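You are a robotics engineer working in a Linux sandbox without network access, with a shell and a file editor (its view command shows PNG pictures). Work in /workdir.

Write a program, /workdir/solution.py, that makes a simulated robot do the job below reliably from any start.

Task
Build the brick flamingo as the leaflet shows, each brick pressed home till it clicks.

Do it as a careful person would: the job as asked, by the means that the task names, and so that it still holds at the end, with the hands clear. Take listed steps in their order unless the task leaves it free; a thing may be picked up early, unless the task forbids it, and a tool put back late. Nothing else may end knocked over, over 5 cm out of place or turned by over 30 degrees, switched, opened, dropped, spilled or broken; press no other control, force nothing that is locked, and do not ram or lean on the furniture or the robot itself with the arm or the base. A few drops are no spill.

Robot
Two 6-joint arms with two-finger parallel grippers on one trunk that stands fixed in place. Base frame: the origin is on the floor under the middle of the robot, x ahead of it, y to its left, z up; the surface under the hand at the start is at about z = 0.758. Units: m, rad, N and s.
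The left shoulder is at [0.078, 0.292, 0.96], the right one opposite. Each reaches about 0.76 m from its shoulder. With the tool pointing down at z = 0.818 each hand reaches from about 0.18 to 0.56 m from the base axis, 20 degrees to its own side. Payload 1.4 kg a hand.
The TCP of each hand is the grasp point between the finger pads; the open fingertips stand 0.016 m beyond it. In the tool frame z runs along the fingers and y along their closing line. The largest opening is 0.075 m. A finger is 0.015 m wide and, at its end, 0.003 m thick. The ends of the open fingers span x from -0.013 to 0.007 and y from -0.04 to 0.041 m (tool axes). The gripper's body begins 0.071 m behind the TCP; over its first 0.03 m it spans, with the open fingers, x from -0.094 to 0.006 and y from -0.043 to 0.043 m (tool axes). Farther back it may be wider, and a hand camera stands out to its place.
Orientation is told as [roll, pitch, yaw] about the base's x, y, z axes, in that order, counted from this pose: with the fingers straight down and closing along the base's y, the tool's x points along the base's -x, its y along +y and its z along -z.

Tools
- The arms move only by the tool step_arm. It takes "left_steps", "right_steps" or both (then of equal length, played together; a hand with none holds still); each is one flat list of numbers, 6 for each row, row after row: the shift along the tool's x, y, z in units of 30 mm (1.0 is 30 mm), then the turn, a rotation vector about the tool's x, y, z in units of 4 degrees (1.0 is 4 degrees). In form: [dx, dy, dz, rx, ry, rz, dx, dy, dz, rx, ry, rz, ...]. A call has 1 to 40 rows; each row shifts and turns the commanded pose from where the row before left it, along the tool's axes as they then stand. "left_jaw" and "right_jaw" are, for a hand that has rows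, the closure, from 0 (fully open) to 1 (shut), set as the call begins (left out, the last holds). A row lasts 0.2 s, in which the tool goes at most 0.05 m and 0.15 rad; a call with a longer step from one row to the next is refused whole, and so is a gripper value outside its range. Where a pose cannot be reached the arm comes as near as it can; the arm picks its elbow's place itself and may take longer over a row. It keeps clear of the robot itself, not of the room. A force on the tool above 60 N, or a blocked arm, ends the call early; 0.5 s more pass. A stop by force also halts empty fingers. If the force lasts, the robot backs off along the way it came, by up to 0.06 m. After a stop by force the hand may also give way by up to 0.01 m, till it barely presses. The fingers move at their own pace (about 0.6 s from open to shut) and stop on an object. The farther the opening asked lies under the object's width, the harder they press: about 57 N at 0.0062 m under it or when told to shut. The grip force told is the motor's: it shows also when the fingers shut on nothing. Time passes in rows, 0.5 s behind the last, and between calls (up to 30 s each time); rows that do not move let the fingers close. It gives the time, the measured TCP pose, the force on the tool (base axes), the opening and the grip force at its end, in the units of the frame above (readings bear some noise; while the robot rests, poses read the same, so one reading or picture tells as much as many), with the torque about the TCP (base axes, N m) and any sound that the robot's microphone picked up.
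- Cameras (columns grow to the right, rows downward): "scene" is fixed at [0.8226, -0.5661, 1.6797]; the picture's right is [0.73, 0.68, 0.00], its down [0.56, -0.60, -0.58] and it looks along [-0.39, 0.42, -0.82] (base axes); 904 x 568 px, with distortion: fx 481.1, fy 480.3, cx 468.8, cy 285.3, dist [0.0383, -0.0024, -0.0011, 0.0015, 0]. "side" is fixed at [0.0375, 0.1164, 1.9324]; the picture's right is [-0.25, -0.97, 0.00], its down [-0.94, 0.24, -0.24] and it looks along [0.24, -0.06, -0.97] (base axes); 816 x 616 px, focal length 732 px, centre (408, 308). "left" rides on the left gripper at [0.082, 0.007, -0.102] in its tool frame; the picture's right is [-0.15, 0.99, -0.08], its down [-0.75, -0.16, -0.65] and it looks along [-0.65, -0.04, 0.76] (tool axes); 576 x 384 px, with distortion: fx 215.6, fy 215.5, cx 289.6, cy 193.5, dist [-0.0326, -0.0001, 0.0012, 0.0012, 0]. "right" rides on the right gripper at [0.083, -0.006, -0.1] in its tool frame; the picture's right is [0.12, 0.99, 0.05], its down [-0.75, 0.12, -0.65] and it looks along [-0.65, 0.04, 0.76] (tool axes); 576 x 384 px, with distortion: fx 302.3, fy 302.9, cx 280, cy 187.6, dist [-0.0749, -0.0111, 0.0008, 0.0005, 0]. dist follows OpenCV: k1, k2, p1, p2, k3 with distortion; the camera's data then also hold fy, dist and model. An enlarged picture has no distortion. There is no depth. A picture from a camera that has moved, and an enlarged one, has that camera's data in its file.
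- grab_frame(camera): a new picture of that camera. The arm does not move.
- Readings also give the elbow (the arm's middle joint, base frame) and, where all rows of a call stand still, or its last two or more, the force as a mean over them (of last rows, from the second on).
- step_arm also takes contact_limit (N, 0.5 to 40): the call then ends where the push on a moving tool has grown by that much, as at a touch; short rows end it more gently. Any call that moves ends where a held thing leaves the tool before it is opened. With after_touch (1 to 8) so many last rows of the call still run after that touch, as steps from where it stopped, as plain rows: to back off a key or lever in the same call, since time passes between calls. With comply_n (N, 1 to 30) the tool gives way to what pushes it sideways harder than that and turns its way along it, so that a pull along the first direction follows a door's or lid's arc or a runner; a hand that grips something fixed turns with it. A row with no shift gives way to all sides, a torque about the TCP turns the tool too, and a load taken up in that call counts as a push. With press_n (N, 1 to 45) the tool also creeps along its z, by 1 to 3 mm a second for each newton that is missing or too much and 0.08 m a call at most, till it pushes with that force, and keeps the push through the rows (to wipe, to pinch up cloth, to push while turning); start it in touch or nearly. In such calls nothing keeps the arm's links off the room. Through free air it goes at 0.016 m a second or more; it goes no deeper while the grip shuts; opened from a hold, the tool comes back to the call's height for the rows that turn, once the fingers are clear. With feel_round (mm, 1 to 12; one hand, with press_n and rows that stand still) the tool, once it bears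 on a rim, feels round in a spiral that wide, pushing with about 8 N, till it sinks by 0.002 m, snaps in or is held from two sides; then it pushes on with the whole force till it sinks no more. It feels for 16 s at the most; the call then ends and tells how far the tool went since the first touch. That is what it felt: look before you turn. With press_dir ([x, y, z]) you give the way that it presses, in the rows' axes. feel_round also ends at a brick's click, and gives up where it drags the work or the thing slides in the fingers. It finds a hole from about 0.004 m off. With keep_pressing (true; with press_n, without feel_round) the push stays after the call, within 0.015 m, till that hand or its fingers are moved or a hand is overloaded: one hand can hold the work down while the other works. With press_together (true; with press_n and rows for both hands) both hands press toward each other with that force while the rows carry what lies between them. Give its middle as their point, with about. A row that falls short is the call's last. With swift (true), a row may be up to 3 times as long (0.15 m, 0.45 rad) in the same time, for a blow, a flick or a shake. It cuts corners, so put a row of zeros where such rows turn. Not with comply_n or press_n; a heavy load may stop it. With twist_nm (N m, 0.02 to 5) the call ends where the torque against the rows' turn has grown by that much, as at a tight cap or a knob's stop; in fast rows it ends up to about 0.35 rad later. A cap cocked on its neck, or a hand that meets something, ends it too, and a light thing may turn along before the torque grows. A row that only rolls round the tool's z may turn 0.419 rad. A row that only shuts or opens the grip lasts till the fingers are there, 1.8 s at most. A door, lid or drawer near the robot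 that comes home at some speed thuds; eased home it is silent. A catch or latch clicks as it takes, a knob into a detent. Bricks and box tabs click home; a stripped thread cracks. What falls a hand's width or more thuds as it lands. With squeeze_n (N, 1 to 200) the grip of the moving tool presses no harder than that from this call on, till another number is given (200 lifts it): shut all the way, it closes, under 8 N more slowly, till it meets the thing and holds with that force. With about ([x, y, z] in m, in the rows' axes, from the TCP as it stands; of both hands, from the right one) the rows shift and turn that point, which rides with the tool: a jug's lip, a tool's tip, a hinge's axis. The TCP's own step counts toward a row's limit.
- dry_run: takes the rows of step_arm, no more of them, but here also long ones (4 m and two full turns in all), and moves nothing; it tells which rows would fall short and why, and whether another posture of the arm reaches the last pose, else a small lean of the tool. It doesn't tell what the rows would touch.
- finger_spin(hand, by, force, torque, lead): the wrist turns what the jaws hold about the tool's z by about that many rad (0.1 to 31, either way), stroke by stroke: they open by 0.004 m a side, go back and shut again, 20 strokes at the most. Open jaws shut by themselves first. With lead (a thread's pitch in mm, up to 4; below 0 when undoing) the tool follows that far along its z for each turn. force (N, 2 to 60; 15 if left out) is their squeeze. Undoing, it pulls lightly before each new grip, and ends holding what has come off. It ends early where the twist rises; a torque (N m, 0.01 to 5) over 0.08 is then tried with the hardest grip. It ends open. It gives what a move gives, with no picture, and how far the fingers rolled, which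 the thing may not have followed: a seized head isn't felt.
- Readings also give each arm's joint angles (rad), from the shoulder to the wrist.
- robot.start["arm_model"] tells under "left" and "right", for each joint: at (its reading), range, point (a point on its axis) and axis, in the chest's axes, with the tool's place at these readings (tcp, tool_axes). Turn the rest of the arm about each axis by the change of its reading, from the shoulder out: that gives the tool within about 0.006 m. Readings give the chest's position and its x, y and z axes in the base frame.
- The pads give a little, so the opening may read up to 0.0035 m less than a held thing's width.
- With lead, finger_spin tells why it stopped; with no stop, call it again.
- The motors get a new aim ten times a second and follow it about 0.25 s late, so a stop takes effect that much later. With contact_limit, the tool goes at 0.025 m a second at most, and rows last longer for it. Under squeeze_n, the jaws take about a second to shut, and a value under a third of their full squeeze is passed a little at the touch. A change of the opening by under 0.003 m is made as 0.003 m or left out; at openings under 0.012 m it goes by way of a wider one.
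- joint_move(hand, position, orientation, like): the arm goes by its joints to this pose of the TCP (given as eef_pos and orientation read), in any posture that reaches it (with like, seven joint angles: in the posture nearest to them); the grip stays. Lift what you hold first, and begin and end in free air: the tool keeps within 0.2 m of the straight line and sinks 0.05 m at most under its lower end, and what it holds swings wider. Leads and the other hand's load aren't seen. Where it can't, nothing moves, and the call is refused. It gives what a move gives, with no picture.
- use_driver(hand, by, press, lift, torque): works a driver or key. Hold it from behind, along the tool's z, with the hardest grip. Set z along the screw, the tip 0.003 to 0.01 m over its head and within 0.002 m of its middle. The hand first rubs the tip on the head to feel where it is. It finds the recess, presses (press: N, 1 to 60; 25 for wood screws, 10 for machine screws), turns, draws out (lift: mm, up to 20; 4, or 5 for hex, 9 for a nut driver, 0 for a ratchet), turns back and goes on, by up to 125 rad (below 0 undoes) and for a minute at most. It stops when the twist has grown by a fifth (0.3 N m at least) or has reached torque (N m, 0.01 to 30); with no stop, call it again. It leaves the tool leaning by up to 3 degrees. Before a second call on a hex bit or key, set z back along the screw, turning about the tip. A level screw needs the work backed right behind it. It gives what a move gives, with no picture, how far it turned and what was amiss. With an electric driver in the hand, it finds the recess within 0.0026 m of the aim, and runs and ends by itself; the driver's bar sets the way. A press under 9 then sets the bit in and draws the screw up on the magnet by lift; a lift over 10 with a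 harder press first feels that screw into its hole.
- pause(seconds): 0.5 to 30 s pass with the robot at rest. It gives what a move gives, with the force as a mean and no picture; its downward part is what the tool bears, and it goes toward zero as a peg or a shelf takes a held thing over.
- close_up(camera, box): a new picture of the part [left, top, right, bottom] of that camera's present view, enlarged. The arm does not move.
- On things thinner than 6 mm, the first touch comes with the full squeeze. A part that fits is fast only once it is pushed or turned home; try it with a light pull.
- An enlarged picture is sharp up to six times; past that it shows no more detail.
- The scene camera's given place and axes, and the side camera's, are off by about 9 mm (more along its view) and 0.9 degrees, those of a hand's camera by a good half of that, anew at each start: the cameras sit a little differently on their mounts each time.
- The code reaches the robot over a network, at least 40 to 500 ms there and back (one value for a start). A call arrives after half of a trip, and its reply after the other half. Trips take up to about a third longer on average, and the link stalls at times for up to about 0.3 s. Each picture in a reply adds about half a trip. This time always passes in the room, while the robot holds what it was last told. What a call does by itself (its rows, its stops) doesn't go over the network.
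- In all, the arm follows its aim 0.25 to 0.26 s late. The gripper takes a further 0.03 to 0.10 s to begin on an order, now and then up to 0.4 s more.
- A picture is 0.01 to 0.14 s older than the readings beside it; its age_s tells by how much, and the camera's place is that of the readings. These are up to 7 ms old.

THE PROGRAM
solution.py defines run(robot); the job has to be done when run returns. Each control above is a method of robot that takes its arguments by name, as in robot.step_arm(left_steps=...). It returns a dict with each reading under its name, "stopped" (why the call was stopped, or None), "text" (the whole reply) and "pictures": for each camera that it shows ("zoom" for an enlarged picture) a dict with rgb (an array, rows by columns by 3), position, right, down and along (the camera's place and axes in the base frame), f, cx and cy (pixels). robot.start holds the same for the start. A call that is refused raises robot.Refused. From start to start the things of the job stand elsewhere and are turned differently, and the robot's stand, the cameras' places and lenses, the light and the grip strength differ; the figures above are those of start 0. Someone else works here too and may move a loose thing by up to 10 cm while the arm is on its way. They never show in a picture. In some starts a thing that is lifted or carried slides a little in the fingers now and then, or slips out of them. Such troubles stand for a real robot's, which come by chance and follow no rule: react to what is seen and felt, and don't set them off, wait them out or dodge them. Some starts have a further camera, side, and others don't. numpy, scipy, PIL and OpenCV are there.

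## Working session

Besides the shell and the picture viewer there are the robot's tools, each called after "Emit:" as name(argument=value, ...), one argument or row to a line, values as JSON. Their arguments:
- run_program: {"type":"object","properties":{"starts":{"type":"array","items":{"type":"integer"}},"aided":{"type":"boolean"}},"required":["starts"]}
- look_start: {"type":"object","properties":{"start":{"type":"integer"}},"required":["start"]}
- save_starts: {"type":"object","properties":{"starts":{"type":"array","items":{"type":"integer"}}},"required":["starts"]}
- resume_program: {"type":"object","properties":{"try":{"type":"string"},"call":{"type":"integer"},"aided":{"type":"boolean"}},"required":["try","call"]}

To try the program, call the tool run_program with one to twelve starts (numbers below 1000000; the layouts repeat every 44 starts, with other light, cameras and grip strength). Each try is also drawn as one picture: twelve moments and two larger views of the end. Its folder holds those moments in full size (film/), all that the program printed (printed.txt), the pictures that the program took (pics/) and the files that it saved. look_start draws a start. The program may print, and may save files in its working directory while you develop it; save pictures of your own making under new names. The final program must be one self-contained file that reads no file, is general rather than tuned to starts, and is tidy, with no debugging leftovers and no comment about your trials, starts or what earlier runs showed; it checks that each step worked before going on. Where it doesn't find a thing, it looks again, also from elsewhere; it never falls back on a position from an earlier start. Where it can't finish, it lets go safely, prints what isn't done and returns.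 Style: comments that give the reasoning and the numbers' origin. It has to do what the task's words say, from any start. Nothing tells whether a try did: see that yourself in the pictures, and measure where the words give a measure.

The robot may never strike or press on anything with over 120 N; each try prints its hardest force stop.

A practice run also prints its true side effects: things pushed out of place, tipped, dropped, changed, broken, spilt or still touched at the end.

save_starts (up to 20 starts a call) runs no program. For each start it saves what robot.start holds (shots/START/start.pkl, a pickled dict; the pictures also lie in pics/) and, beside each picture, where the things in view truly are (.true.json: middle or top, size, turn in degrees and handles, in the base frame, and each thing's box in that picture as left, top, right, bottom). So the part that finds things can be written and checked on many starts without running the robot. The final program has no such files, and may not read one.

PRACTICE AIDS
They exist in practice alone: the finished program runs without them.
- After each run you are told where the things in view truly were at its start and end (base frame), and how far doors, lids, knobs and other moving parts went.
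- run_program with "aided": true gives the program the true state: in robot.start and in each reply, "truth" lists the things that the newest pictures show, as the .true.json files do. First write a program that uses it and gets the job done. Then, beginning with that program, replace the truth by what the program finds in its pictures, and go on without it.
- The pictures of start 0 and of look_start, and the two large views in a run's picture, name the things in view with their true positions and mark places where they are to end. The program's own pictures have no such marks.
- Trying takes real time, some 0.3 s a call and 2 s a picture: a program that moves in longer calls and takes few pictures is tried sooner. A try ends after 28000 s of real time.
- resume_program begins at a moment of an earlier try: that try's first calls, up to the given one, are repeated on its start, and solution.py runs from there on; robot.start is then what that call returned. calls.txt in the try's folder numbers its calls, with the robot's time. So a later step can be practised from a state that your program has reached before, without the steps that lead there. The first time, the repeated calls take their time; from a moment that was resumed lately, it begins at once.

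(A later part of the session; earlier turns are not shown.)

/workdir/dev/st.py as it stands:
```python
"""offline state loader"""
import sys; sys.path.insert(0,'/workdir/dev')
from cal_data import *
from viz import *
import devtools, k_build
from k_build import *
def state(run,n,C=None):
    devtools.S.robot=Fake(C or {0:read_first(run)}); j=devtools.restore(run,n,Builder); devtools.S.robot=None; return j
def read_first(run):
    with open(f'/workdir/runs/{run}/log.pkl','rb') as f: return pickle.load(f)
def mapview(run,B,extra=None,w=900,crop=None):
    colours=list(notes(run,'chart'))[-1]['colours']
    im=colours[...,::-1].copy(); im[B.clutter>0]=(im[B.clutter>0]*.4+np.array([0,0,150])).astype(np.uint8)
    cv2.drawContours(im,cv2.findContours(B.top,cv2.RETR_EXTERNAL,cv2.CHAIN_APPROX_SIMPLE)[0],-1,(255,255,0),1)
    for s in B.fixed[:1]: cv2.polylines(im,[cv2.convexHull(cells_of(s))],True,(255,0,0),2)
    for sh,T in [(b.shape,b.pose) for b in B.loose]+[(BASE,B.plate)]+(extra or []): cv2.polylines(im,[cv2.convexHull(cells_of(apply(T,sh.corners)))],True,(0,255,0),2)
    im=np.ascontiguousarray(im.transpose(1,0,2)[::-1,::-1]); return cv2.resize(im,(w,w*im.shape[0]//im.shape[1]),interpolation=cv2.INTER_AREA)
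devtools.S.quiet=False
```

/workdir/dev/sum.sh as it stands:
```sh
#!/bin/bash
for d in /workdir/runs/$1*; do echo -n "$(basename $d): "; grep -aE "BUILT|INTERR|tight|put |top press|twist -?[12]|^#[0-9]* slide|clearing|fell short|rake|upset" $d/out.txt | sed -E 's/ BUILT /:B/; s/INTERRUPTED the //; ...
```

```bash
cd /workdir && ls src dev && wc -l src/* && dev/sum.sh 043 | head -120
```

```text
dev:
__pycache__
approach.py
attaches.py
build.py
cal_data.py
col.py
colour_data.py
devtools.py
ed.py
exp.py
geomcal.py
heard.py
landings.py
lint.py
mapview.py
montage.py
near.pkl
near.py
pics.py
pops.py
presses.py
recog.py
refit.py
replay.py
rig.py
rk.pkl
shots.py
show.sh
st.py
sum.sh
tips.py
use.sh
viz.py

src:
__pycache__
a_geom.py
b_shapes.py
c_fit.py
d_find.py
e_arm.py
f_calib.py
g_bench.py
h_plan.py
header.txt
i_look.py
j_join.py
k_build.py
      0 src/__pycache__
    186 src/a_geom.py
    223 src/b_shapes.py
    201 src/c_fit.py
    223 src/d_find.py
    255 src/e_arm.py
     40 src/f_calib.py
    205 src/g_bench.py
    410 src/h_plan.py
      2 src/header.txt
    233 src/i_look.py
    187 src/j_join.py
    464 src/k_build.py
   2629 totalwc: src/__pycache__: Is a directory
```

```bash
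cd /workdir && cat src/d_find.py
```

```text
from c_fit import *


# ----------------------------------------------------------------------------
# Finding bricks: studs first, then the shape that carries them
# ----------------------------------------------------------------------------

WORK_AREA = np.array([[0.10, -0.80], [0.92, 0.80]])   # the table within the arms' reach
MAP_STEP = 0.6 * MM                                   # pixel size of the view from above

# Hue (degrees), saturation, and logarithm of the brightness against the surroundings:
# as the cameras usually show them, and how much light and colour cast make them vary.
COLOURS = {"pink": [(-22, 0.42, 0), (13, 0.08, 0.35)], "red": [(1, 0.81, -0.61), (8, 0.12, 0.35)],
           "orange": [(22, 0.85, -0.33), (6, 0.15, 0.35)], "green": [(75, 0.72, -0.43), (10, 0.13, 0.35)],
           "blue": [(208, 0.45, -0.2), (12, 0.1, 0.35)], "white": [(30, 0.1, 0.22), (110, 0.09, 0.3)],
           "black": [(30, 0.12, -1.42), (110, 0.11, 0.3)]}
FORMS = list({shape.build: shape for shape in SHAPES[1:]}.values())     # one of each, whatever its colour


def on_level(picture, pixels, height):
    """Where the rays through these pixels meet a level plane."""
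    rays = unit(picture.rays(pixels)) @ picture.camera[:3, :3].T
    eye = picture.camera[:3, 3]
    return eye + rays * (height - eye[2]) / np.minimum(rays[..., 2:], -0.3)


def lens(f, centre):
    return np.array([[f, 0, centre[0]], [0, f, centre[1]], [0, 0, 1]])


def from_above(picture, height, area):
    """The picture as its camera would take it when turned straight down, where
    all stud tops at this height are circles of one size. None if it shows
    nothing of the area."""
    seen = on_level(picture, lattice(*[np.linspace(0, n, 5) for n in picture.size]), height)[:, :2]
    low, high = np.maximum(seen.min(0), area[0]), np.minimum(seen.max(0), area[1])
    if (high - low).min() < 2 * PITCH:
        return None
    eye = picture.camera[:3, 3]
    camera = frame(np.diag([1.0, -1.0, -1.0]), eye)
    f, centre = (eye[2] - height) / MAP_STEP, np.array([eye[0] - low[0], high[1] - eye[1]]) / MAP_STEP
    warp = lens(picture.f, picture.centre) @ (inv(picture.camera) @ camera)[:3, :3] @ inv(lens(f, centre))
    source = picture.smooth(0.7) if picture.f > 1.5 * f else picture.rgb
    rgb = cv2.warpPerspective(source, warp, tuple(((high - low) / MAP_STEP).astype(int)),
                              flags=cv2.INTER_LINEAR | cv2.WARP_INVERSE_MAP)
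    return Picture(rgb, f, centre, camera)


def find_studs(view):
    """Middles and strengths of the double rings that hollow studs show from
    above; the middles as x + iy, in pixels from the point under the camera."""
    y, x = np.mgrid[-11:12, -11:12]
    radius, angle = np.hypot(x, y), np.arctan2(y, x)
    rings = sum(np.exp(-0.5 * ((radius - r / MAP_STEP) / 0.7) ** 2) / r
                for r in (STUD_RADIUS - STUD_BEVEL, HOLE_RADIUS - STUD_BEVEL))
    field = view.directions(0)
    match = sum(cv2.filter2D(field[..., k] * view.legible, -1, rings * wave(2 * angle))
                for k, wave in enumerate((np.cos, np.sin))) / cv2.filter2D(view.legible, -1, rings)
    rows, columns = np.nonzero((match > 0.33) & (match == cv2.dilate(match, np.ones((21, 21)))))
    return (np.c_[columns, rows] - view.centre) @ [1, -1j], match[rows, columns]


def stud_grids(studs, strength):
    """Groups of studs that stand on one square grid, each as {cell: stud's index}."""
    pitch = PITCH / MAP_STEP
    pairs = np.argwhere(np.triu(np.abs(np.abs(studs[:, None] - studs) / pitch - 1) < 0.17))
    taken = set()
    for i, j in sorted(pairs, key=lambda pair: -strength[pair].min()):
        if i in taken or j in taken:
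            continue
        grid, queue, step = {0j: i, 1 + 0j: j}, [0j, 1 + 0j], studs[j] - studs[i]
        for cell in queue:
            for way in (1, 1j, -1, -1j):
                here = studs[grid[cell]]
                ahead = here - studs[grid[cell - way]] if cell - way in grid else step * way
                miss = np.abs(studs - here - ahead)
                if cell + way not in grid and miss.min() < 0.17 * pitch and miss.argmin() not in grid.values():
                    grid[cell + way] = miss.argmin()
                    queue.append(cell + way)
        if len(grid) > 2:
            taken.update(grid.values())
        yield grid


def kind_of(form, outline, pose):
    """Of the bricks with this form, the one whose colour lies inside the outline; or None."""
    picture, pixels = outline.picture, outline.draw(pose)[0]
    rim = pixels[~outline.on_stud]
    inside, around = (sample(picture.rgb, [rim + share * (rim.mean(0) - rim) for share in shares])
                      for shares in ((0.1, 0.2, 0.35), (-0.3, -0.6)))
    # A face that mirrors a lamp looks pale, so only the darker half counts. That may
    # lie in deep shade, which the studs never do.
    faces, studs = inside[inside.sum(2) <= np.median(inside.sum(2))], sample(picture.rgb, [pixels[outline.on_stud]])[0]
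    rgb, around = (np.median(faces, 0) + np.median(studs, 0)) / 2, np.median(around, (0, 1))
    hue, saturation, _ = cv2.cvtColor(rgb[None, None] / 255, cv2.COLOR_RGB2HSV)[0, 0]
    values = np.array([wrap(hue - 60, 360) + 60, saturation, np.log((rgb.mean() + 1) / (around.mean() + 1))])
    odd = {name: np.square((values - usual) / spread).sum() for name, (usual, spread) in COLOURS.items()}
    kind = min((kind for kind in SHAPES if kind.build == form.build), key=lambda kind: odd[kind.colour])
    return kind if odd[kind.colour] < min(*odd.values(), 17) + 8 else None


def placements(grid, studs, strength, view, forms):
    """The (shape, frame in the room) pairs that would explain a grid of studs."""
    options = []
    for shape in forms:
        own = shape.studs.centres @ [1, 1j]
        cells = np.round((own - own[0]) / PITCH)
        for way in (1, 1j, -1, -1j)[:4 // shape.symmetry]:
            for origin in {seen - cell * way for seen in grid for cell in cells}:
                pairs = [(k, grid[at]) for k, at in enumerate(origin + cells * way) if at in grid]
                if len(pairs) >= 2:
                    mine, theirs = np.array(pairs).T
                    support = strength[theirs].sum() - 0.3 * len(pairs) - 0.1 * (len(own) - len(pairs))
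                    options.append((support, shape, own[mine], studs[theirs]))
    options.sort(key=lambda option: -option[0])
    for support, shape, own, seen in options[:8]:
        if support > options[0][0] - 0.3:
            # The grid's apparent size tells how far below the camera it lies.
            gain, origin = np.linalg.lstsq(np.vander(own, 2), seen, rcond=None)[0]
            middle = origin / abs(gain)
            place = view.camera[:3, 3] + [middle.real, middle.imag, -view.f / abs(gain) - shape.studs.top]
            yield shape, shift(*place) @ turn(EZ * np.angle(gain))


class Sighting:
    """A brick as one picture shows it; its shape is None where the picture doesn't bear it out."""

    def __init__(self, picture, form, guess):
        pose = inv(picture.camera) @ guess
        trust = belief(15 * MM, np.array([6, 6, 10]) * DEG)
        self.fit = fit = Fit(picture, [(form, np.eye(4))], pose, prior=(pose, trust))
        self.pose, self.evidence = picture.camera @ fit.pose, fit.evidence
        self.score = min(fit.outline.score(fit.pose, part) for part in (fit.outline.on_stud, ~fit.outline.on_stud))
        # Seen edge-on, any long line would pass for a row of studs.
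        steep = unit(inv(fit.pose)[:3, 3] - form.height * EZ)[2] > np.sin(24 * DEG)
        good = self.score > 0.5 and steep and fit.outline.share > 0.45
        self.shape = kind_of(form, fit.outline, fit.pose) if good else None


def at_height(picture, guess, height):
    """The guess moved along its line of sight to this height; None if that is far.
    From afar a grid's size says little; the table's height says more."""
    eye = picture.camera[:3, 3]
    ray = guess[:3, 3] - eye
    if abs(height - guess[2, 3]) < 0.12 * abs(ray[2]) and unit(ray)[2] < -0.4:
        return frame(guess[:3, :3], eye + ray * (height - eye[2]) / ray[2])
    return None


def recognise(picture, table, area=WORK_AREA):
    """All bricks that lie studs up in a picture, best first."""
    view = from_above(picture, table + 22 * MM, area)
    if view is None:
        return []
    studs, strength = find_studs(view)
    found = []
    for grid in stud_grids(studs, strength):
        ranked = []
        for shape, guess in placements(grid, studs, strength, view, FORMS if len(grid) <= 16 else []):
            guess = at_height(picture, guess, np.clip(guess[2, 3], table - 8 * MM, table + 12 * MM))
            if guess is not None:
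                pose = inv(picture.camera) @ guess
                score, pose = Outline(picture, [(shape, np.eye(4))], pose, most=400).slide(pose, 1 * MM, 1.5)
                ranked.append((score, shape, picture.camera @ pose))
        ranked.sort(key=lambda option: -option[0])
        tried = [Sighting(picture, shape, guess) for score, shape, guess in ranked[:4]
                 if score > max(0.2, 0.6 * ranked[0][0])]
        found += sorted((sighting for sighting in tried if sighting.shape), key=lambda sighting: sighting.evidence)[-1:]
    return sorted(found, key=lambda sighting: -sighting.evidence)


def locate(picture, parts, guess, radius, screens=(), trust=None):
    """Fit a group of bricks that lies within radius of a guessed frame in the room."""
    pose = inv(picture.camera) @ guess
    step = max(2.0, radius * picture.f / pose[2, 3] / 12)
    pose = Outline(picture, parts, pose, screens, most=700).slide(pose, radius, step)[1]
    prior = None if trust is None else (pose, trust)
    rough = Fit(picture, parts, pose, screens, prior, blur=max(3.0, 1.2 * MM * picture.f / pose[2, 3]))
    return Fit(picture, parts, rough.pose, screens, prior, blur=1.5)


def locate_level(picture, parts, guess, radius, screens=()):
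    """The same, but held level at first, so that it can't tip till one edge passes for the next."""
    level = locate(picture, parts, guess, radius, screens, belief(10 * MM, np.array([0.1, 0.1, 5]) * DEG))
    return Fit(picture, parts, level.pose, screens, blur=1.5)


def locate_brick(picture, shape, guess, radius):
    """One stud off, most edges of a long brick still match; so those places are tried, too."""
    parts, most = [(shape, np.eye(4))], (shape.build[0] - 1) // 2
    fit = max((find(picture, parts, guess, radius) for find in (locate_level, locate)), key=lambda option: option.score)
    others = [Fit(picture, parts, fit.pose @ shift(studs * PITCH)) for studs in range(-most, most + 1) if studs]
    return max([fit] + [other for other in others if other.score > fit.score], key=lambda option: option.evidence)


def best_fit(fits, enough):
    """The first of the fits that scores well enough, or else the best."""
    tried = []
    for fit in fits:
        tried.append(fit)
        if fit.score > enough:
            break
    return max(tried, key=lambda fit: fit.score)


def recognise_build(picture, table, parts, like, screens=()):
    """The fit of the base plate and the parts on it, wherever in the picture; or None."""
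    view = from_above(picture, table + BASE.studs.top, WORK_AREA)
    if view is None:
        return None
    studs, strength = find_studs(view)
    guesses = [at_height(picture, guess, np.clip(guess[2, 3], table - 30 * MM, table + 30 * MM))
               for grid in stud_grids(studs, strength) if len(grid) > 12
               for _, guess in placements(grid, studs, strength, view, [BASE])]
    fits = [locate(picture, parts, nearest_turn(BASE, guess, like) @ way, 2 * MM, screens)
            for guess in guesses if guess is not None for way in BASE.turns[:1 + (len(parts) > 2)]]
    fits.append(locate(picture, parts, like, 10 * MM, screens))
    fits = [fit for fit in fits if tilt_of(picture.camera @ fit.pose) < 35 * DEG]      # not its drawing on the leaflet
    # One stud off, most studs still match; the plate's rim does not.
    rims = [fit.outline.score(fit.pose, ~fit.outline.on_stud) for fit in fits]
    trace("   build", [(fit.score, rim) for fit, rim in zip(fits, rims)])  # DEV
    good = [(fit.score + rim, fit) for fit, rim in zip(fits, rims) if min(fit.score, rim) > 0.62]
    return max(good, key=lambda option: option[0])[1] if good else None
```

```bash
cd /workdir && cat src/i_look.py
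```

```text
from h_plan import *


# ----------------------------------------------------------------------------
# Moving about and looking for things
# ----------------------------------------------------------------------------

class GiveUp(Exception):
    """The job cannot be finished."""


def overlap(shape, T, other, U):
    """Whether two bricks would stand in each other."""
    return any((np.abs(apply(inv(A) @ B, 0.6 * b.sole + b.middle) - a.middle) < np.r_[a.half, 14 * MM]).all(1).any()
               for a, A, b, B in ((shape, T, other, U), (other, U, shape, T)))


def resting(T):
    """A tilt under a few degrees is the picture's error rather than the brick's."""
    return upright(T) if tilt_of(T) < 5 * DEG else T


class Lookout:
    def __init__(self, robot):
        self.arms = [Arm(robot, hand) for hand in ("left", "right")]
        self.cameras = [FixedCamera(robot, name) for name in ("scene", "side") if name in robot.start["pictures"]]
        self.mishaps = Interrupted, robot.Refused
        self.bench, self.surveyed = Bench(), False
        self.active = None                   # one arm works while the other stands aside
        self.last_seen = None                # where the next brick went missing

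    def park(self, arm):
        self.go_near(arm, arm.kin.forward(HOME + [0.7 * arm.side, 0, 0, 0, 0, 0] + arm.offsets))
        arm.anchor()
        self.active = None

    def travel(self, arm, goal, gap=None):
        if self.active not in (None, arm):
            self.park(self.active)
        self.active = arm
        if arm.adrift:
            arm.anchor()
        arm.follow(best_path(self.bench, arm, goal, gap or arm.gap), gap=gap)

    def go_near(self, arm, goal, gap=None):
        """To look, or to stand aside, it does no harm to fall a little short."""
        try:
            self.travel(arm, goal, gap)
        except Interrupted as why:
            trace("   fell short", why)  # DEV
            if norm((arm.pose - goal)[:3, 3]) > 0.1:
                arm.glide(arm.above(arm.pose, 2 * LIFT))
                self.travel(arm, goal, gap)

    def nearer_arm(self, place):
        return min(self.arms, key=lambda arm: norm(place - arm.kin.base) - 0.05 * (arm is self.active) + 0.5 * arm.glare)

    def survey(self):
        """Calibrate the arms, and find the plate, the bricks and what is in the way."""
        bench = self.bench
        for arm in self.arms:
            self.park(arm)
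            for swing in (0.3, 0, 0.7):
                if arm.find_fingers():
                    break
                arm.follow([HOME + [swing * arm.side, 0, 0, 0, 0, 0]], gap=WIDEST)    # another background
        self.find_build()
        bench.table = bench.plate[2, 3]
        self.calibrate_arms()
        views = []
        for arm in self.arms[::-1]:
            for swing, pitch in ((-0.8, 0), (-0.8, 0.45), (0, 0.45), (0, 0), (0.8, 0), (0.8, 0.45)):
                self.go_near(arm, arm.kin.forward(np.array([swing * arm.side, 0, 0.1, -0.15 - pitch, 0, 0]) + arm.offsets))
                picture = arm.look(ball(arm.pose[:3, 3], 1))
                views.append((picture, clear_part(arm, picture)))
        bench.chart(views)
        self.search([shape for shape, _ in FLAMINGO[1:]])
        bench.take_stock()
        self.surveyed = True

    def calibrate_arms(self):
        bench, views = self.bench, []
        for arm in self.arms:
            poses = viewpoints(bench, arm, bench.plate[:3, 3], 0.36)
            for batch in np.array_split(unlike(arm, poses[:60], 12), 2):
                if sum(view[0] is arm for view in views) < 5:
                    for pose in sorted(batch, key=lambda pose: arm.kin.inverse(pose)[5]):
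                        self.go_near(arm, pose)
                        fit = self.sight_build(arm, 1.5)
                        if fit:
                            views.append((arm, arm.read, fit.pose))
        if any(sum(view[0] is arm for view in views) < 3 for arm in self.arms):
            raise Interrupted("the base plate was not seen well enough to calibrate the arms")
        bench.plate = calibrate(views)
        bench.table = bench.plate[2, 3]

    def sight_build(self, arm, margin):
        """The fit of the model in a picture from where the hand is, or None.
        Only a plate that is seen whole is sure not to be off by a stud."""
        bench, guess = self.bench, self.bench.plate
        screens = [(arm.held.shape, inv(arm.mount) @ arm.held.pose)] if arm.held else []
        for _ in range(2):
            picture = arm.look(apply(guess, BASE.corners), margin)
            fit = recognise_build(picture, bench.table, bench.built, bench.plate, screens)
            if fit and picture.inside(picture.project(apply(fit.pose, BASE.corners)), -5).all():
                return fit
            guess, margin = (picture.camera @ fit.pose, 1.5) if fit else (guess, 2.3)
        return None

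    def check_build(self, arm, tries=3):
        """Look where the model stands now; tells whether it was seen."""
        bench = self.bench
        for pose in unlike(arm, viewpoints(bench, arm, bench.plate[:3, 3], 0.3)[:25], tries):
            self.go_near(arm, pose)
            fit = self.sight_build(arm, 1.25)
            if fit:
                bench.plate = upright(arm.camera @ fit.pose)
                return True
        return False

    def find_build(self):
        """Look for the plate all over the middle of the table."""
        bench = self.bench
        last = shift(0.46, 0, bench.table) if bench.plate is None else bench.plate
        for step in sorted(lattice([-0.12, 0, 0.12], [-0.36, -0.18, 0, 0.18, 0.36], [0]), key=norm):
            bench.plate = shift(*step) @ last
            holder = [arm for arm in self.arms if arm.held]
            if self.check_build(holder[0] if holder else self.nearer_arm(bench.plate[:3, 3]), 1):
                return
        raise GiveUp("the base plate was not found")

    def take_in(self, picture, place, radius, expected=None):
        """Note the bricks that a hand's picture shows round a place. An expected brick
        that isn't there is forgotten. Gives the places of new ones that may be cut off."""
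        bench, seen, cut_off = self.bench, [], []
        area, furniture = place[:2] + [[-radius], [radius]], bench.relief(without=bench.loose, parts=[])
        for s in recognise(picture, place[2], area):
            if s.pose[2, 3] < read_map(furniture, s.pose[:3, 3]) - 15 * MM:      # one of the leaflet's drawings
                continue
            # At the picture's border, the end of a long brick would pass for a short one.
            if picture.inside(picture.project(around(s.shape, s.fit.pose, 11 * MM))).all() \
                    and np.abs(s.pose[:2, 3] - place[:2]).max() < radius - s.shape.reach - 5 * MM:
                seen.append((s.evidence, Brick(s.shape, resting(s.pose))))
            elif not self.occupied(s) and np.abs(s.pose[:2, 3] - place[:2]).max() < 0.6 * radius:
                cut_off.append(s.pose[:3, 3])
        if expected:
            bench.loose.remove(expected)
            alike = [brick.pose for _, brick in seen if brick.shape is expected.shape
                     and norm((brick.pose - expected.pose)[:3, 3]) < 25 * MM]
            guess = alike[0] if alike else picture.camera @ locate_brick(picture, expected.shape, expected.pose, 14 * MM).pose
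            again = Sighting(picture, expected.shape, nearest_turn(expected.shape, guess, expected.pose))
            trace("   again", expected.shape.name, again.score, again.shape is expected.shape, (again.pose - expected.pose)[:3, 3] / MM, tilt_of(again.pose) / DEG, [(b.shape.name, e) for e, b in seen], again.evidence)  # DEV
            if again.shape in (expected.shape, None) and again.score > 0.42:
                # From behind, a slope looks like a narrow brick; a tie goes to the earlier view.
                expected.pose = resting(again.pose)
                seen.append((1.3 * again.evidence, expected))
        for _, brick in sorted(seen, key=lambda option: -option[0]):
            wanted = any(shape is brick.shape for shape, _ in FLAMINGO[len(bench.built):])
            if wanted and not self.occupied(brick):
                bench.loose.append(brick)
                if brick is not expected: trace("   new", brick.shape.name, brick.pose[:3, 3] / MM, yaw_of(brick.pose) / DEG, tilt_of(brick.pose) / DEG)  # DEV
        return cut_off

    def occupied(self, brick):
        return any(overlap(brick.shape, brick.pose, *other) for other in self.bench.things(parts=self.bench.built[1:]))

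    def study(self, arm, place, expected=None):
        picture, known = arm.look(ball(place, 0.09), 1.0), list(self.bench.loose)
        cut_off = self.take_in(picture, place, 0.13, expected)
        for brick in self.bench.loose:
            if brick is expected or brick not in known:
                self.bench.chart_round(brick, picture, clear_part(arm, picture))
        return cut_off

    def inspect(self, place, expected=None, choice=0):
        """Take a close look at a place; another choice gives another viewpoint."""
        arm = self.nearer_arm(place)
        poses = unlike(arm, viewpoints(self.bench, arm, place, 0.3)[:20], choice + 1)
        if len(poses):
            self.go_near(arm, poses[-1], WIDEST)
            for aside in self.study(arm, place, expected):
                self.study(arm, aside)

    def glimpses(self):
        """(shape, place) of what the fixed cameras show, roughly."""
        if self.active:
            self.park(self.active)
        for camera in self.cameras:
            found = []
            for middle in lattice([0.3, 0.5, 0.7], np.linspace(-0.57, 0.57, 5), [self.bench.table]):
                corners = middle + lattice([-0.125, 0.125], [-0.17, 0.17], [0.01])
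                picture = camera.look(corners)
                found += [(s.shape, on_level(picture, picture.project(s.fit.pose[:3, 3]), self.bench.table))
                          for s in recognise(picture, self.bench.table, corners[[0, -1], :2])]
            yield from sorted(found, key=lambda glimpse: glimpse[1][1])

    def search(self, shapes, near=None):
        """Look till these bricks are known: first where one was last, then where
        the fixed cameras show some, then all over the table."""
        bench = self.bench

        def missing():
            known = [brick.shape for brick in bench.loose]
            return {shape for shape in shapes if known.count(shape) < shapes.count(shape)}

        def places():
            if near is not None:
                for step in sorted(lattice(*[[-0.09, 0, 0.09]] * 2, [0]), key=norm):
                    yield np.r_[near[:2], bench.table] + step, None, 0
                    if not step.any() and norm((near - bench.plate[:3, 3])[:2]) < 0.1:      # it may lie on the model
                        for shape, slot in bench.built[:1:-1]:
                            yield apply(bench.plate @ slot, shape.studs.top * EZ), None, 0
            for choice in (0, 1):
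                for shape, place in self.glimpses():
                    if shape.colour in {shape.colour for shape in missing()} and not any(
                            brick.shape is shape and norm(brick.pose[:3, 3] - place) < 0.04 for brick in bench.loose):
                        yield place, None, choice
                for brick in list(bench.loose):          # one may have been taken for another
                    if brick in bench.loose and any(brick.shape.colour == shape.colour or brick.shape.build == shape.build
                                                    for shape in missing()):
                        yield brick.pose[:3, 3], brick, 1 + choice
                for y in np.arange(-0.7, 0.71, 0.14) + 0.07 * choice:
                    for x in np.arange(0.22, 0.8, 0.11) + 0.05 * choice:
                        yield np.array([x, y, bench.table]), None, 0

        where = places()
        while missing():
            look = next(where, None)
            if look is None:
                break
            with contextlib.suppress(*self.mishaps):     # the other places may still be seen
                self.inspect(*look)
        trace("search done, missing", [shape.name for shape in missing()])  # DEV
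```

```bash
cd /workdir && cat /tmp/g.py; cat dev/recog.py; cat dev/pics.py; cat dev/sum.sh; ls runs | grep 043; head -80 runs/043_start159/out.txt | cut -c1-200
```

```text
import sys; sys.path.insert(0,'/workdir/dev')
from recog import *
devtools.S.quiet=True
run=sys.argv[1]; P=np.array(sys.argv[2:4],float); C=calls(run); n0=[k['n'] for k in notes(run,'state')][1]; j=state(run,n0,C)
cams={c.name:c for c in j.cameras}
for n in range(55,min(n0,330)+1):
    if C[n][0]=='close_up':
        c=C[n][1]['camera']; p=picture_from(zoom(C,n),cams[c].camera) if c in cams else hand_picture(j,C,n)
        if p.inside(p.project(apply(inv(p.camera),np.r_[P,.77])[None])).all():
            print(n,c,(on_level(p,p.size/2,.757)*1000).round(),[(s.shape.name,(s.pose[:3,3]/MM).round().tolist(),round(s.score,2)) for s in recognise(p,j.bench.table) if norm(s.pose[:2,3]-P)<.07])
"""recog.py RUN N... : what recognise finds in logged hand pictures"""
import sys; sys.path.insert(0,'/workdir/dev')
from st import *
def hand_picture(j,C,n):
    a={a.hand:a for a in j.arms}[C[n][1]['camera']]; m=n-1
    while C[m][0]=='close_up': m-=1
    a.note(C[m][2]); a.robot.n=n; return a.look(np.zeros((1,3)))
if __name__=='__main__':
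    devtools.S.quiet=True
    run=sys.argv[1]; C=calls(run); j=state(run,[k['n'] for k in notes(run,'state')][1],C)
    ns=[int(n) for n in sys.argv[2:] if '-' not in n]+[n for a in sys.argv[2:] if '-' in a for n in range(*map(int,a.split('-'))) if C[n][0]=='close_up' and C[n][1]['camera'] in('left','right')]
    for n in ns:
        r=[(s.shape.name,(s.pose[:3,3]/MM).round().tolist(),round(s.score,2)) for s in recognise(hand_picture(j,C,n),j.bench.table)]
        if r or len(ns)<10: print(n,r)
"""pics.py OUT RUN:N ... -> montage of logged pictures, with the fits drawn where it was a 'measure'"""
import sys; sys.path.insert(0,'/workdir/dev')
from viz import *
ims=[]; cache={}
for a in sys.argv[2:]:
    run,n=a.split(':'); raw=n.endswith('r'); n=int(n.rstrip('r'))
    if run not in cache: cache={run:(calls(run),{k['n']:k for k in notes(run,'measure')})}
    C,M=cache[run]; pic=picture_from(zoom(C,n)); items=[]
    if n in M and not raw:
        k=M[n]; pic.screens=[(Jaws(k['gap']),inv(k['mount']))]; sh=FLAMINGO[k['step']][0]
        parts=[(s,inv(k['slot'])@T) for s,T in FLAMINGO[:k['step']]]
        items=[(Outline(pic,[(sh,np.eye(4))],k['held']),k['held']),(Outline(pic,parts,k['model'],[(sh,k['held'])]),k['model'])]
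    im=cv2.resize(overlay(pic,items),(576,384),interpolation=cv2.INTER_AREA); cv2.putText(im,a,(5,18),0,.55,(0,255,255),1,cv2.LINE_AA); ims.append(im)
w=2 if len(ims)<=4 else 3
while len(ims)%w: ims.append(ims[0]*0)
cv2.imwrite(sys.argv[1],np.vstack([np.hstack(ims[i:i+w]) for i in range(0,len(ims),w)]))
#!/bin/bash
for d in /workdir/runs/$1*; do echo -n "$(basename $d): "; grep -aE "BUILT|INTERR|tight|put |top press|twist -?[12]|^#[0-9]* slide|clearing|fell short|rake|upset" $d/out.txt | sed -E 's/ BUILT /:B/; s/INTERRUPTED the //; s/(put) .*/\1/; s/pick .*(twist [-0-9]*).*/\1/; s/ \[.*//' | cut -c2-75 | paste -sd'|' ; done
043_start149
043_start150
043_start153
043_start155
043_start157
043_start158
043_start159
043_start160
043_start161
043_start162
043_start163
043_start164
#0 -- state, built 0 t 2.1 cpu 1.55
#3 left fingers 1.16 [-2.15 -2.18 -7.73 0.24 -0.02 0.08]
#6 right fingers 1.16 [4.59 2.19 5.31 0.13 0.02 0.27]
#8    build ((0.977 1.16) (0.713 0.59) (0.6 0.534) (0.444 0.343) (0.52 0.489) (0.681 0.432) (0.58 0.396) (0.505 0.337) (0.0832 -0.00391))
#9    build ((0.927 1.12) (0.694 0.593) (0.587 0.527) (0.513 0.485) (0.0579 -0.00671))
#11    build ((0.914 1.01) (0.702 0.4) (0.655 0.495) (0.592 0.467) (0.571 0.552) (0.686 0.537) (0.518 0.00441) (0.484 -0.00912) (0.0999 0.0906))
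#12    build ((0.95 1.1) (0.79 0.779) (0.703 0.721) (0.64 0.698) (0.131 0.102))
#14    build ((0.0223 0.00245))
#15    build ((0.801 0.907) (0.035 0.0338))
#19    build ((0.0755 0.255))
#20    build ((0.877 1.06) (0.0874 0.331))
#24    build ((0.923 1.01) (0.0725 -0.0123))
#25    build ((0.898 1.01) (0.0503 -0.0531))
#27    build ((0.879 1.13) (0.879 1.13))
#29    build ((0.933 1.04) (0.933 1.04))
#31    build ((0.872 1.1) (0.624 0.32))
#33    build ((0.921 1.04) (0.921 1.04))
#35    build ((0.862 1.13) (0.862 1.13))
#37    build ((0.864 1.11) (0.864 1.11))
#41    build ((0.9 1.14) (0.9 1.14))
#43    build ((0.958 1.07) (0.958 1.07))
#45    build ((0.994 0.992) (0.84 0.633))
#47    build ((1.04 1.07) (1.04 1.07))
#49    build ((0.934 1.05) (0.802 0.71))
#51    build ((0.957 1.16) (0.957 1.16))
#51 calibrated [1.31 0.70 0.68 2.40 1.10 0.77 0.60 0.33 0.51 1.61 0.85 1.01] [382 83 769] -83.5 ([0.74 -0.03 0.14 -1.22 -1.72 1.87] [-0.09 0.25 0.10 0.10 -0.54 2.64])
#77 leaflet [550 48] 0 21.1 14.2
#96    new pink 2x4 brick [459 -523 767] 1.38 0
#98    new orange round brick [554 -287 770] -66 8.07
#100    new red slope [427 -208 771] -145 0
#102    new green 2x2 plate [320 -178 773] -115 0
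#104    new pink round brick [243 -99 767] -93.9 0
#106    new orange round brick [480 -79 768] -178 0
#108    new pink 2x3 brick [353 -76 770] 86.7 0
#110    new black slope [264 17 769] -62.9 0
#114    new orange round brick [513 106 768] -108 0
#116    new orange round brick [258 139 770] -76 0
#118    new white slope [249 299 769] 92.7 0
#119    new pink 2x4 brick [335 324 772] -124 0
#119    new pink 2x2 plate [365 365 783] -124 10.8
#121    new pink 2x2 plate [390 314 773] -29.8 0
#127    new white 1x2 brick [361 493 766] -42.8 0
#128    new pink round brick [428 529 770] -43.7 0
#155    again pink 2x4 brick 0.884 True [-0.70 -0.35 0.19] 0.395 ((pink 2x4 brick 295)) 296
#157    again pink round brick 0.86 True [-2.44 -0.38 3.19] 0.327 ((pink round brick 118)) 118
#159    again pink 2x3 brick 0.958 True [0.30 -1.44 -2.33] 1.45 ((pink 2x3 brick 237)) 237
#163    again pink 2x4 brick 0.757 True [0.62 -0.58 -0.28] 0.397 ((pink 2x6 brick 341)) 206
#165    again pink 2x2 plate 0.717 True [-2.11 3.50 -0.51] 2.16 ((pink 2x2 plate 160)) 110
#167    again pink 2x2 plate 0.939 True [-0.11 -1.01 -0.90] 0.443 ((pink 2x2 plate 152)) 152
#169    again pink round brick 0.817 True [-0.78 1.89 -0.67] 1.49 ((pink round brick 104) (white 1x2 brick 94.8)) 104
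#345    again pink 2x4 brick 0.988 True [1.81 -0.35 1.00] 0.522 ((pink 2x4 brick 304)) 304
#347    again pink round brick 0.652 True [5.02 0.43 -7.90] 8.24 ((pink round brick 90.5)) 86.6
#349    again pink 2x3 brick 0.865 True [1.32 0.41 -0.11] 0.39 ((pink 2x3 brick 189)) 189
#353    again pink 2x4 brick 0.94 True [0.75 1.28 1.76] 0.633 ((pink 2x2 plate 165)) 268
#355    again pink 2x2 plate 0.803 True [-2.47 -2.97 4.74] 0.861 ((pink 2x6 brick 369) (pink 2x2 plate 136)) 107
#357    again pink 2x2 plate 0.952 True [0.28 -0.04 0.39] 0.306 ((pink 2x2 plate 153)) 153
#359    again pink round brick 0.719 True [1.05 -3.70 -0.04] 0.919 ((white 1x2 brick 103) (pink round brick 89.2)) 89.6
#495 search done, missing (pink 2x6 brick)
#495 facing [0.16 0.18 0.21 0.20 0.22 0.88 0.40 0.31 0.34 0.49 0.42 0.76 0.86 1.09 1.08]
#495 facing [0.40 0.20 0.18 0.22 0.19 0.24 0.48 0.27 0.28 0.48 0.34 1.29 0.77 0.84 0.81]
#495 -- state, built 0 t 690 cpu 60.9
#495 search done, missing ()
#495 plan (1.04)
#495 pick right green 2x2 plate [320 -178 773] lean [0.00] twist 0 pad [0.00 0.00 11] [0.33 0.42 0.56 -0.98 -0.00 -0.76]
#499    again green 2x2 plate 0.878 True [-2.24 1.69 0.05] 0.517 ((green 2x2 plate 141)) 141
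#501    down 0.885 [-0.32 0.37 0.17] [-1.33 -1.97 1.16]
#505    settled [0.50 -0.50 0.23]
#506    gently 31.4 [0.20 -0.40 -0.27]
#509    hold 0.804 [-0.03 0.60 0.77 -0.84 -0.55 0.10] 30.8
#509 deliver [inf inf 0.69 0.56] inf
#511    build ((1.02 1.09) (1.02 1.09))
#511 attach right green 2x2 plate [0.78 1.12 -0.71 -0.41 0.02 0.90] lean 1
#513    hold 0.878 [0.03 -0.02 -0.00 0.21 -0.06 -0.11] 30.8
#514    measure 0.899 0.964 off [3.60 4.50 35 0.39 -1.66 -0.07] slip [0.09 -0.19 -0.57] place [-0.48 -1.21 0.12 -0.27] F -0.1
#516    measure 0.832 0.935 off [-2.38 -1.32 7.91 -0.53 0.37 0.01] slip [0.03 0.03 0.00] place [-0.30 -0.52 -0.06 -0.03] F -0.6
#516    hover 0 miss 4.14 [-3.30 -2.48 4.26 -0.82 0.73 -0.03] resid [5.75 -4.24 -5.30 7.78 4.23 6.11]
#518    measure 0.871 0.922 off [2.27 2.95 13 0.43 -0.78 0.20] slip [-0.00 -0.02 -0.00] place [0.71 0.52 0.17 -0.11] F 1.9
#518    hover 1 miss 0.603 [-0.21 0.51 4.21 -0.24 0.07 0.16] resid [6.40 -23 8.20 -5.87 5.31 6.26]
#519    landed
#520    measure 0.834 0.949 off [1.08 0.84 4.31 -0.34 -0.36 0.12] slip [0.03 0.02 0.00] place [-0.23 -0.34 -0.54 -0.01] F 2.4
```

```bash
cd /workdir && python3 dev/pics.py /tmp/a.png 043_start159:118 043_start159:119 043_start159:121 043_start159:163 043_start159:353 043_start159:355; python3 /tmp/g.py 043_start159 0.344 0.335 | cut -c1-250
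```

```text
55 right [692. 400. 757.] []
67 left [ 384. -110.  757.] [('pink 2x6 brick', [347.0, 336.0, 771.0], 0.7)]
73 left [587. 259. 757.] []
75 left [451. 648. 757.] []
83 scene [305. 299. 757.] [('pink 2x6 brick', [355.0, 313.0, 759.0], 1.11)]
84 scene [233. 538. 757.] []
88 scene [488. 280. 757.] [('pink 2x6 brick', [355.0, 312.0, 759.0], 1.08)]
89 scene [291. 437. 757.] [('pink 2x6 brick', [355.0, 312.0, 759.0], 1.08)]
94 scene [389. 290. 757.] [('pink 2x6 brick', [356.0, 313.0, 759.0], 1.05)]
118 left [258. 293. 757.] [('pink 2x4 brick', [335.0, 324.0, 772.0], 0.7)]
119 left [326. 335. 757.] [('pink 2x4 brick', [335.0, 324.0, 772.0], 0.72), ('pink 2x2 plate', [388.0, 312.0, 772.0], 0.9), ('pink 2x2 plate', [365.0, 365.0, 783.0], 0.51)]
121 left [393. 299. 757.] [('pink 2x6 brick', [345.0, 340.0, 772.0], 0.91), ('pink 2x2 plate', [390.0, 314.0, 773.0], 0.95)]
123 left [345. 324. 757.] [('pink 2x6 brick', [342.0, 339.0, 773.0], 0.88), ('pink 2x2 plate', [387.0, 313.0, 772.0], 0.9)]
125 left [357. 341. 757.] [('pink 2x6 brick', [342.0, 339.0, 773.0], 0.87), ('pink 2x2 plate', [386.0, 313.0, 774.0], 0.9)]
132 side [294. 287. 757.] [('pink 2x6 brick', [338.0, 337.0, 770.0], 0.91), ('pink 2x2 plate', [383.0, 311.0, 770.0], 0.93)]
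133 side [357. 483. 757.] [('pink 2x6 brick', [338.0, 337.0, 769.0], 0.93), ('pink 2x2 plate', [383.0, 312.0, 769.0], 0.93)]
137 side [498. 288. 757.] [('pink 2x6 brick', [338.0, 337.0, 769.0], 0.93), ('pink 2x2 plate', [383.0, 312.0, 769.0], 0.92)]
151 left [320. 340. 757.] [('pink 2x6 brick', [342.0, 339.0, 773.0], 0.84), ('pink 2x2 plate', [387.0, 313.0, 771.0], 0.91)]
163 left [326. 329. 757.] [('pink 2x6 brick', [344.0, 337.0, 772.0], 0.88), ('pink 2x2 plate', [390.0, 310.0, 770.0], 0.96)]
165 left [354. 365. 757.] [('pink 2x6 brick', [344.0, 340.0, 772.0], 0.92), ('pink 2x2 plate', [389.0, 314.0, 772.0], 0.9)]
167 left [381. 319. 757.] [('pink 2x6 brick', [345.0, 339.0, 773.0], 0.87), ('pink 2x2 plate', [390.0, 313.0, 772.0], 0.94)]
261 left [323. 294. 757.] [('pink 2x6 brick', [343.0, 339.0, 773.0], 0.82), ('pink 2x2 plate', [387.0, 313.0, 773.0], 0.86)]
275 left [435. 433. 757.] [('pink 2x6 brick', [344.0, 340.0, 773.0], 0.84)]
311 scene [305. 299. 757.] [('pink 2x6 brick', [355.0, 313.0, 759.0], 1.11)]
312 scene [233. 538. 757.] []
316 scene [488. 280. 757.] [('pink 2x6 brick', [355.0, 312.0, 759.0], 1.08)]
317 scene [291. 437. 757.] [('pink 2x6 brick', [355.0, 312.0, 758.0], 1.08)]
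322 scene [389. 290. 757.] [('pink 2x6 brick', [356.0, 313.0, 759.0], 1.06)]
324 left [353. 325. 757.] [('pink 2x6 brick', [344.0, 338.0, 772.0], 0.86), ('pink 2x2 plate', [390.0, 310.0, 770.0], 0.93)]
328 side [294. 287. 757.] [('pink 2x6 brick', [338.0, 337.0, 770.0], 0.9), ('pink 2x2 plate', [383.0, 312.0, 770.0], 0.93)]
329 side [357. 483. 757.] [('pink 2x6 brick', [338.0, 338.0, 769.0], 0.92), ('pink 2x2 plate', [383.0, 312.0, 768.0], 0.92)]
```

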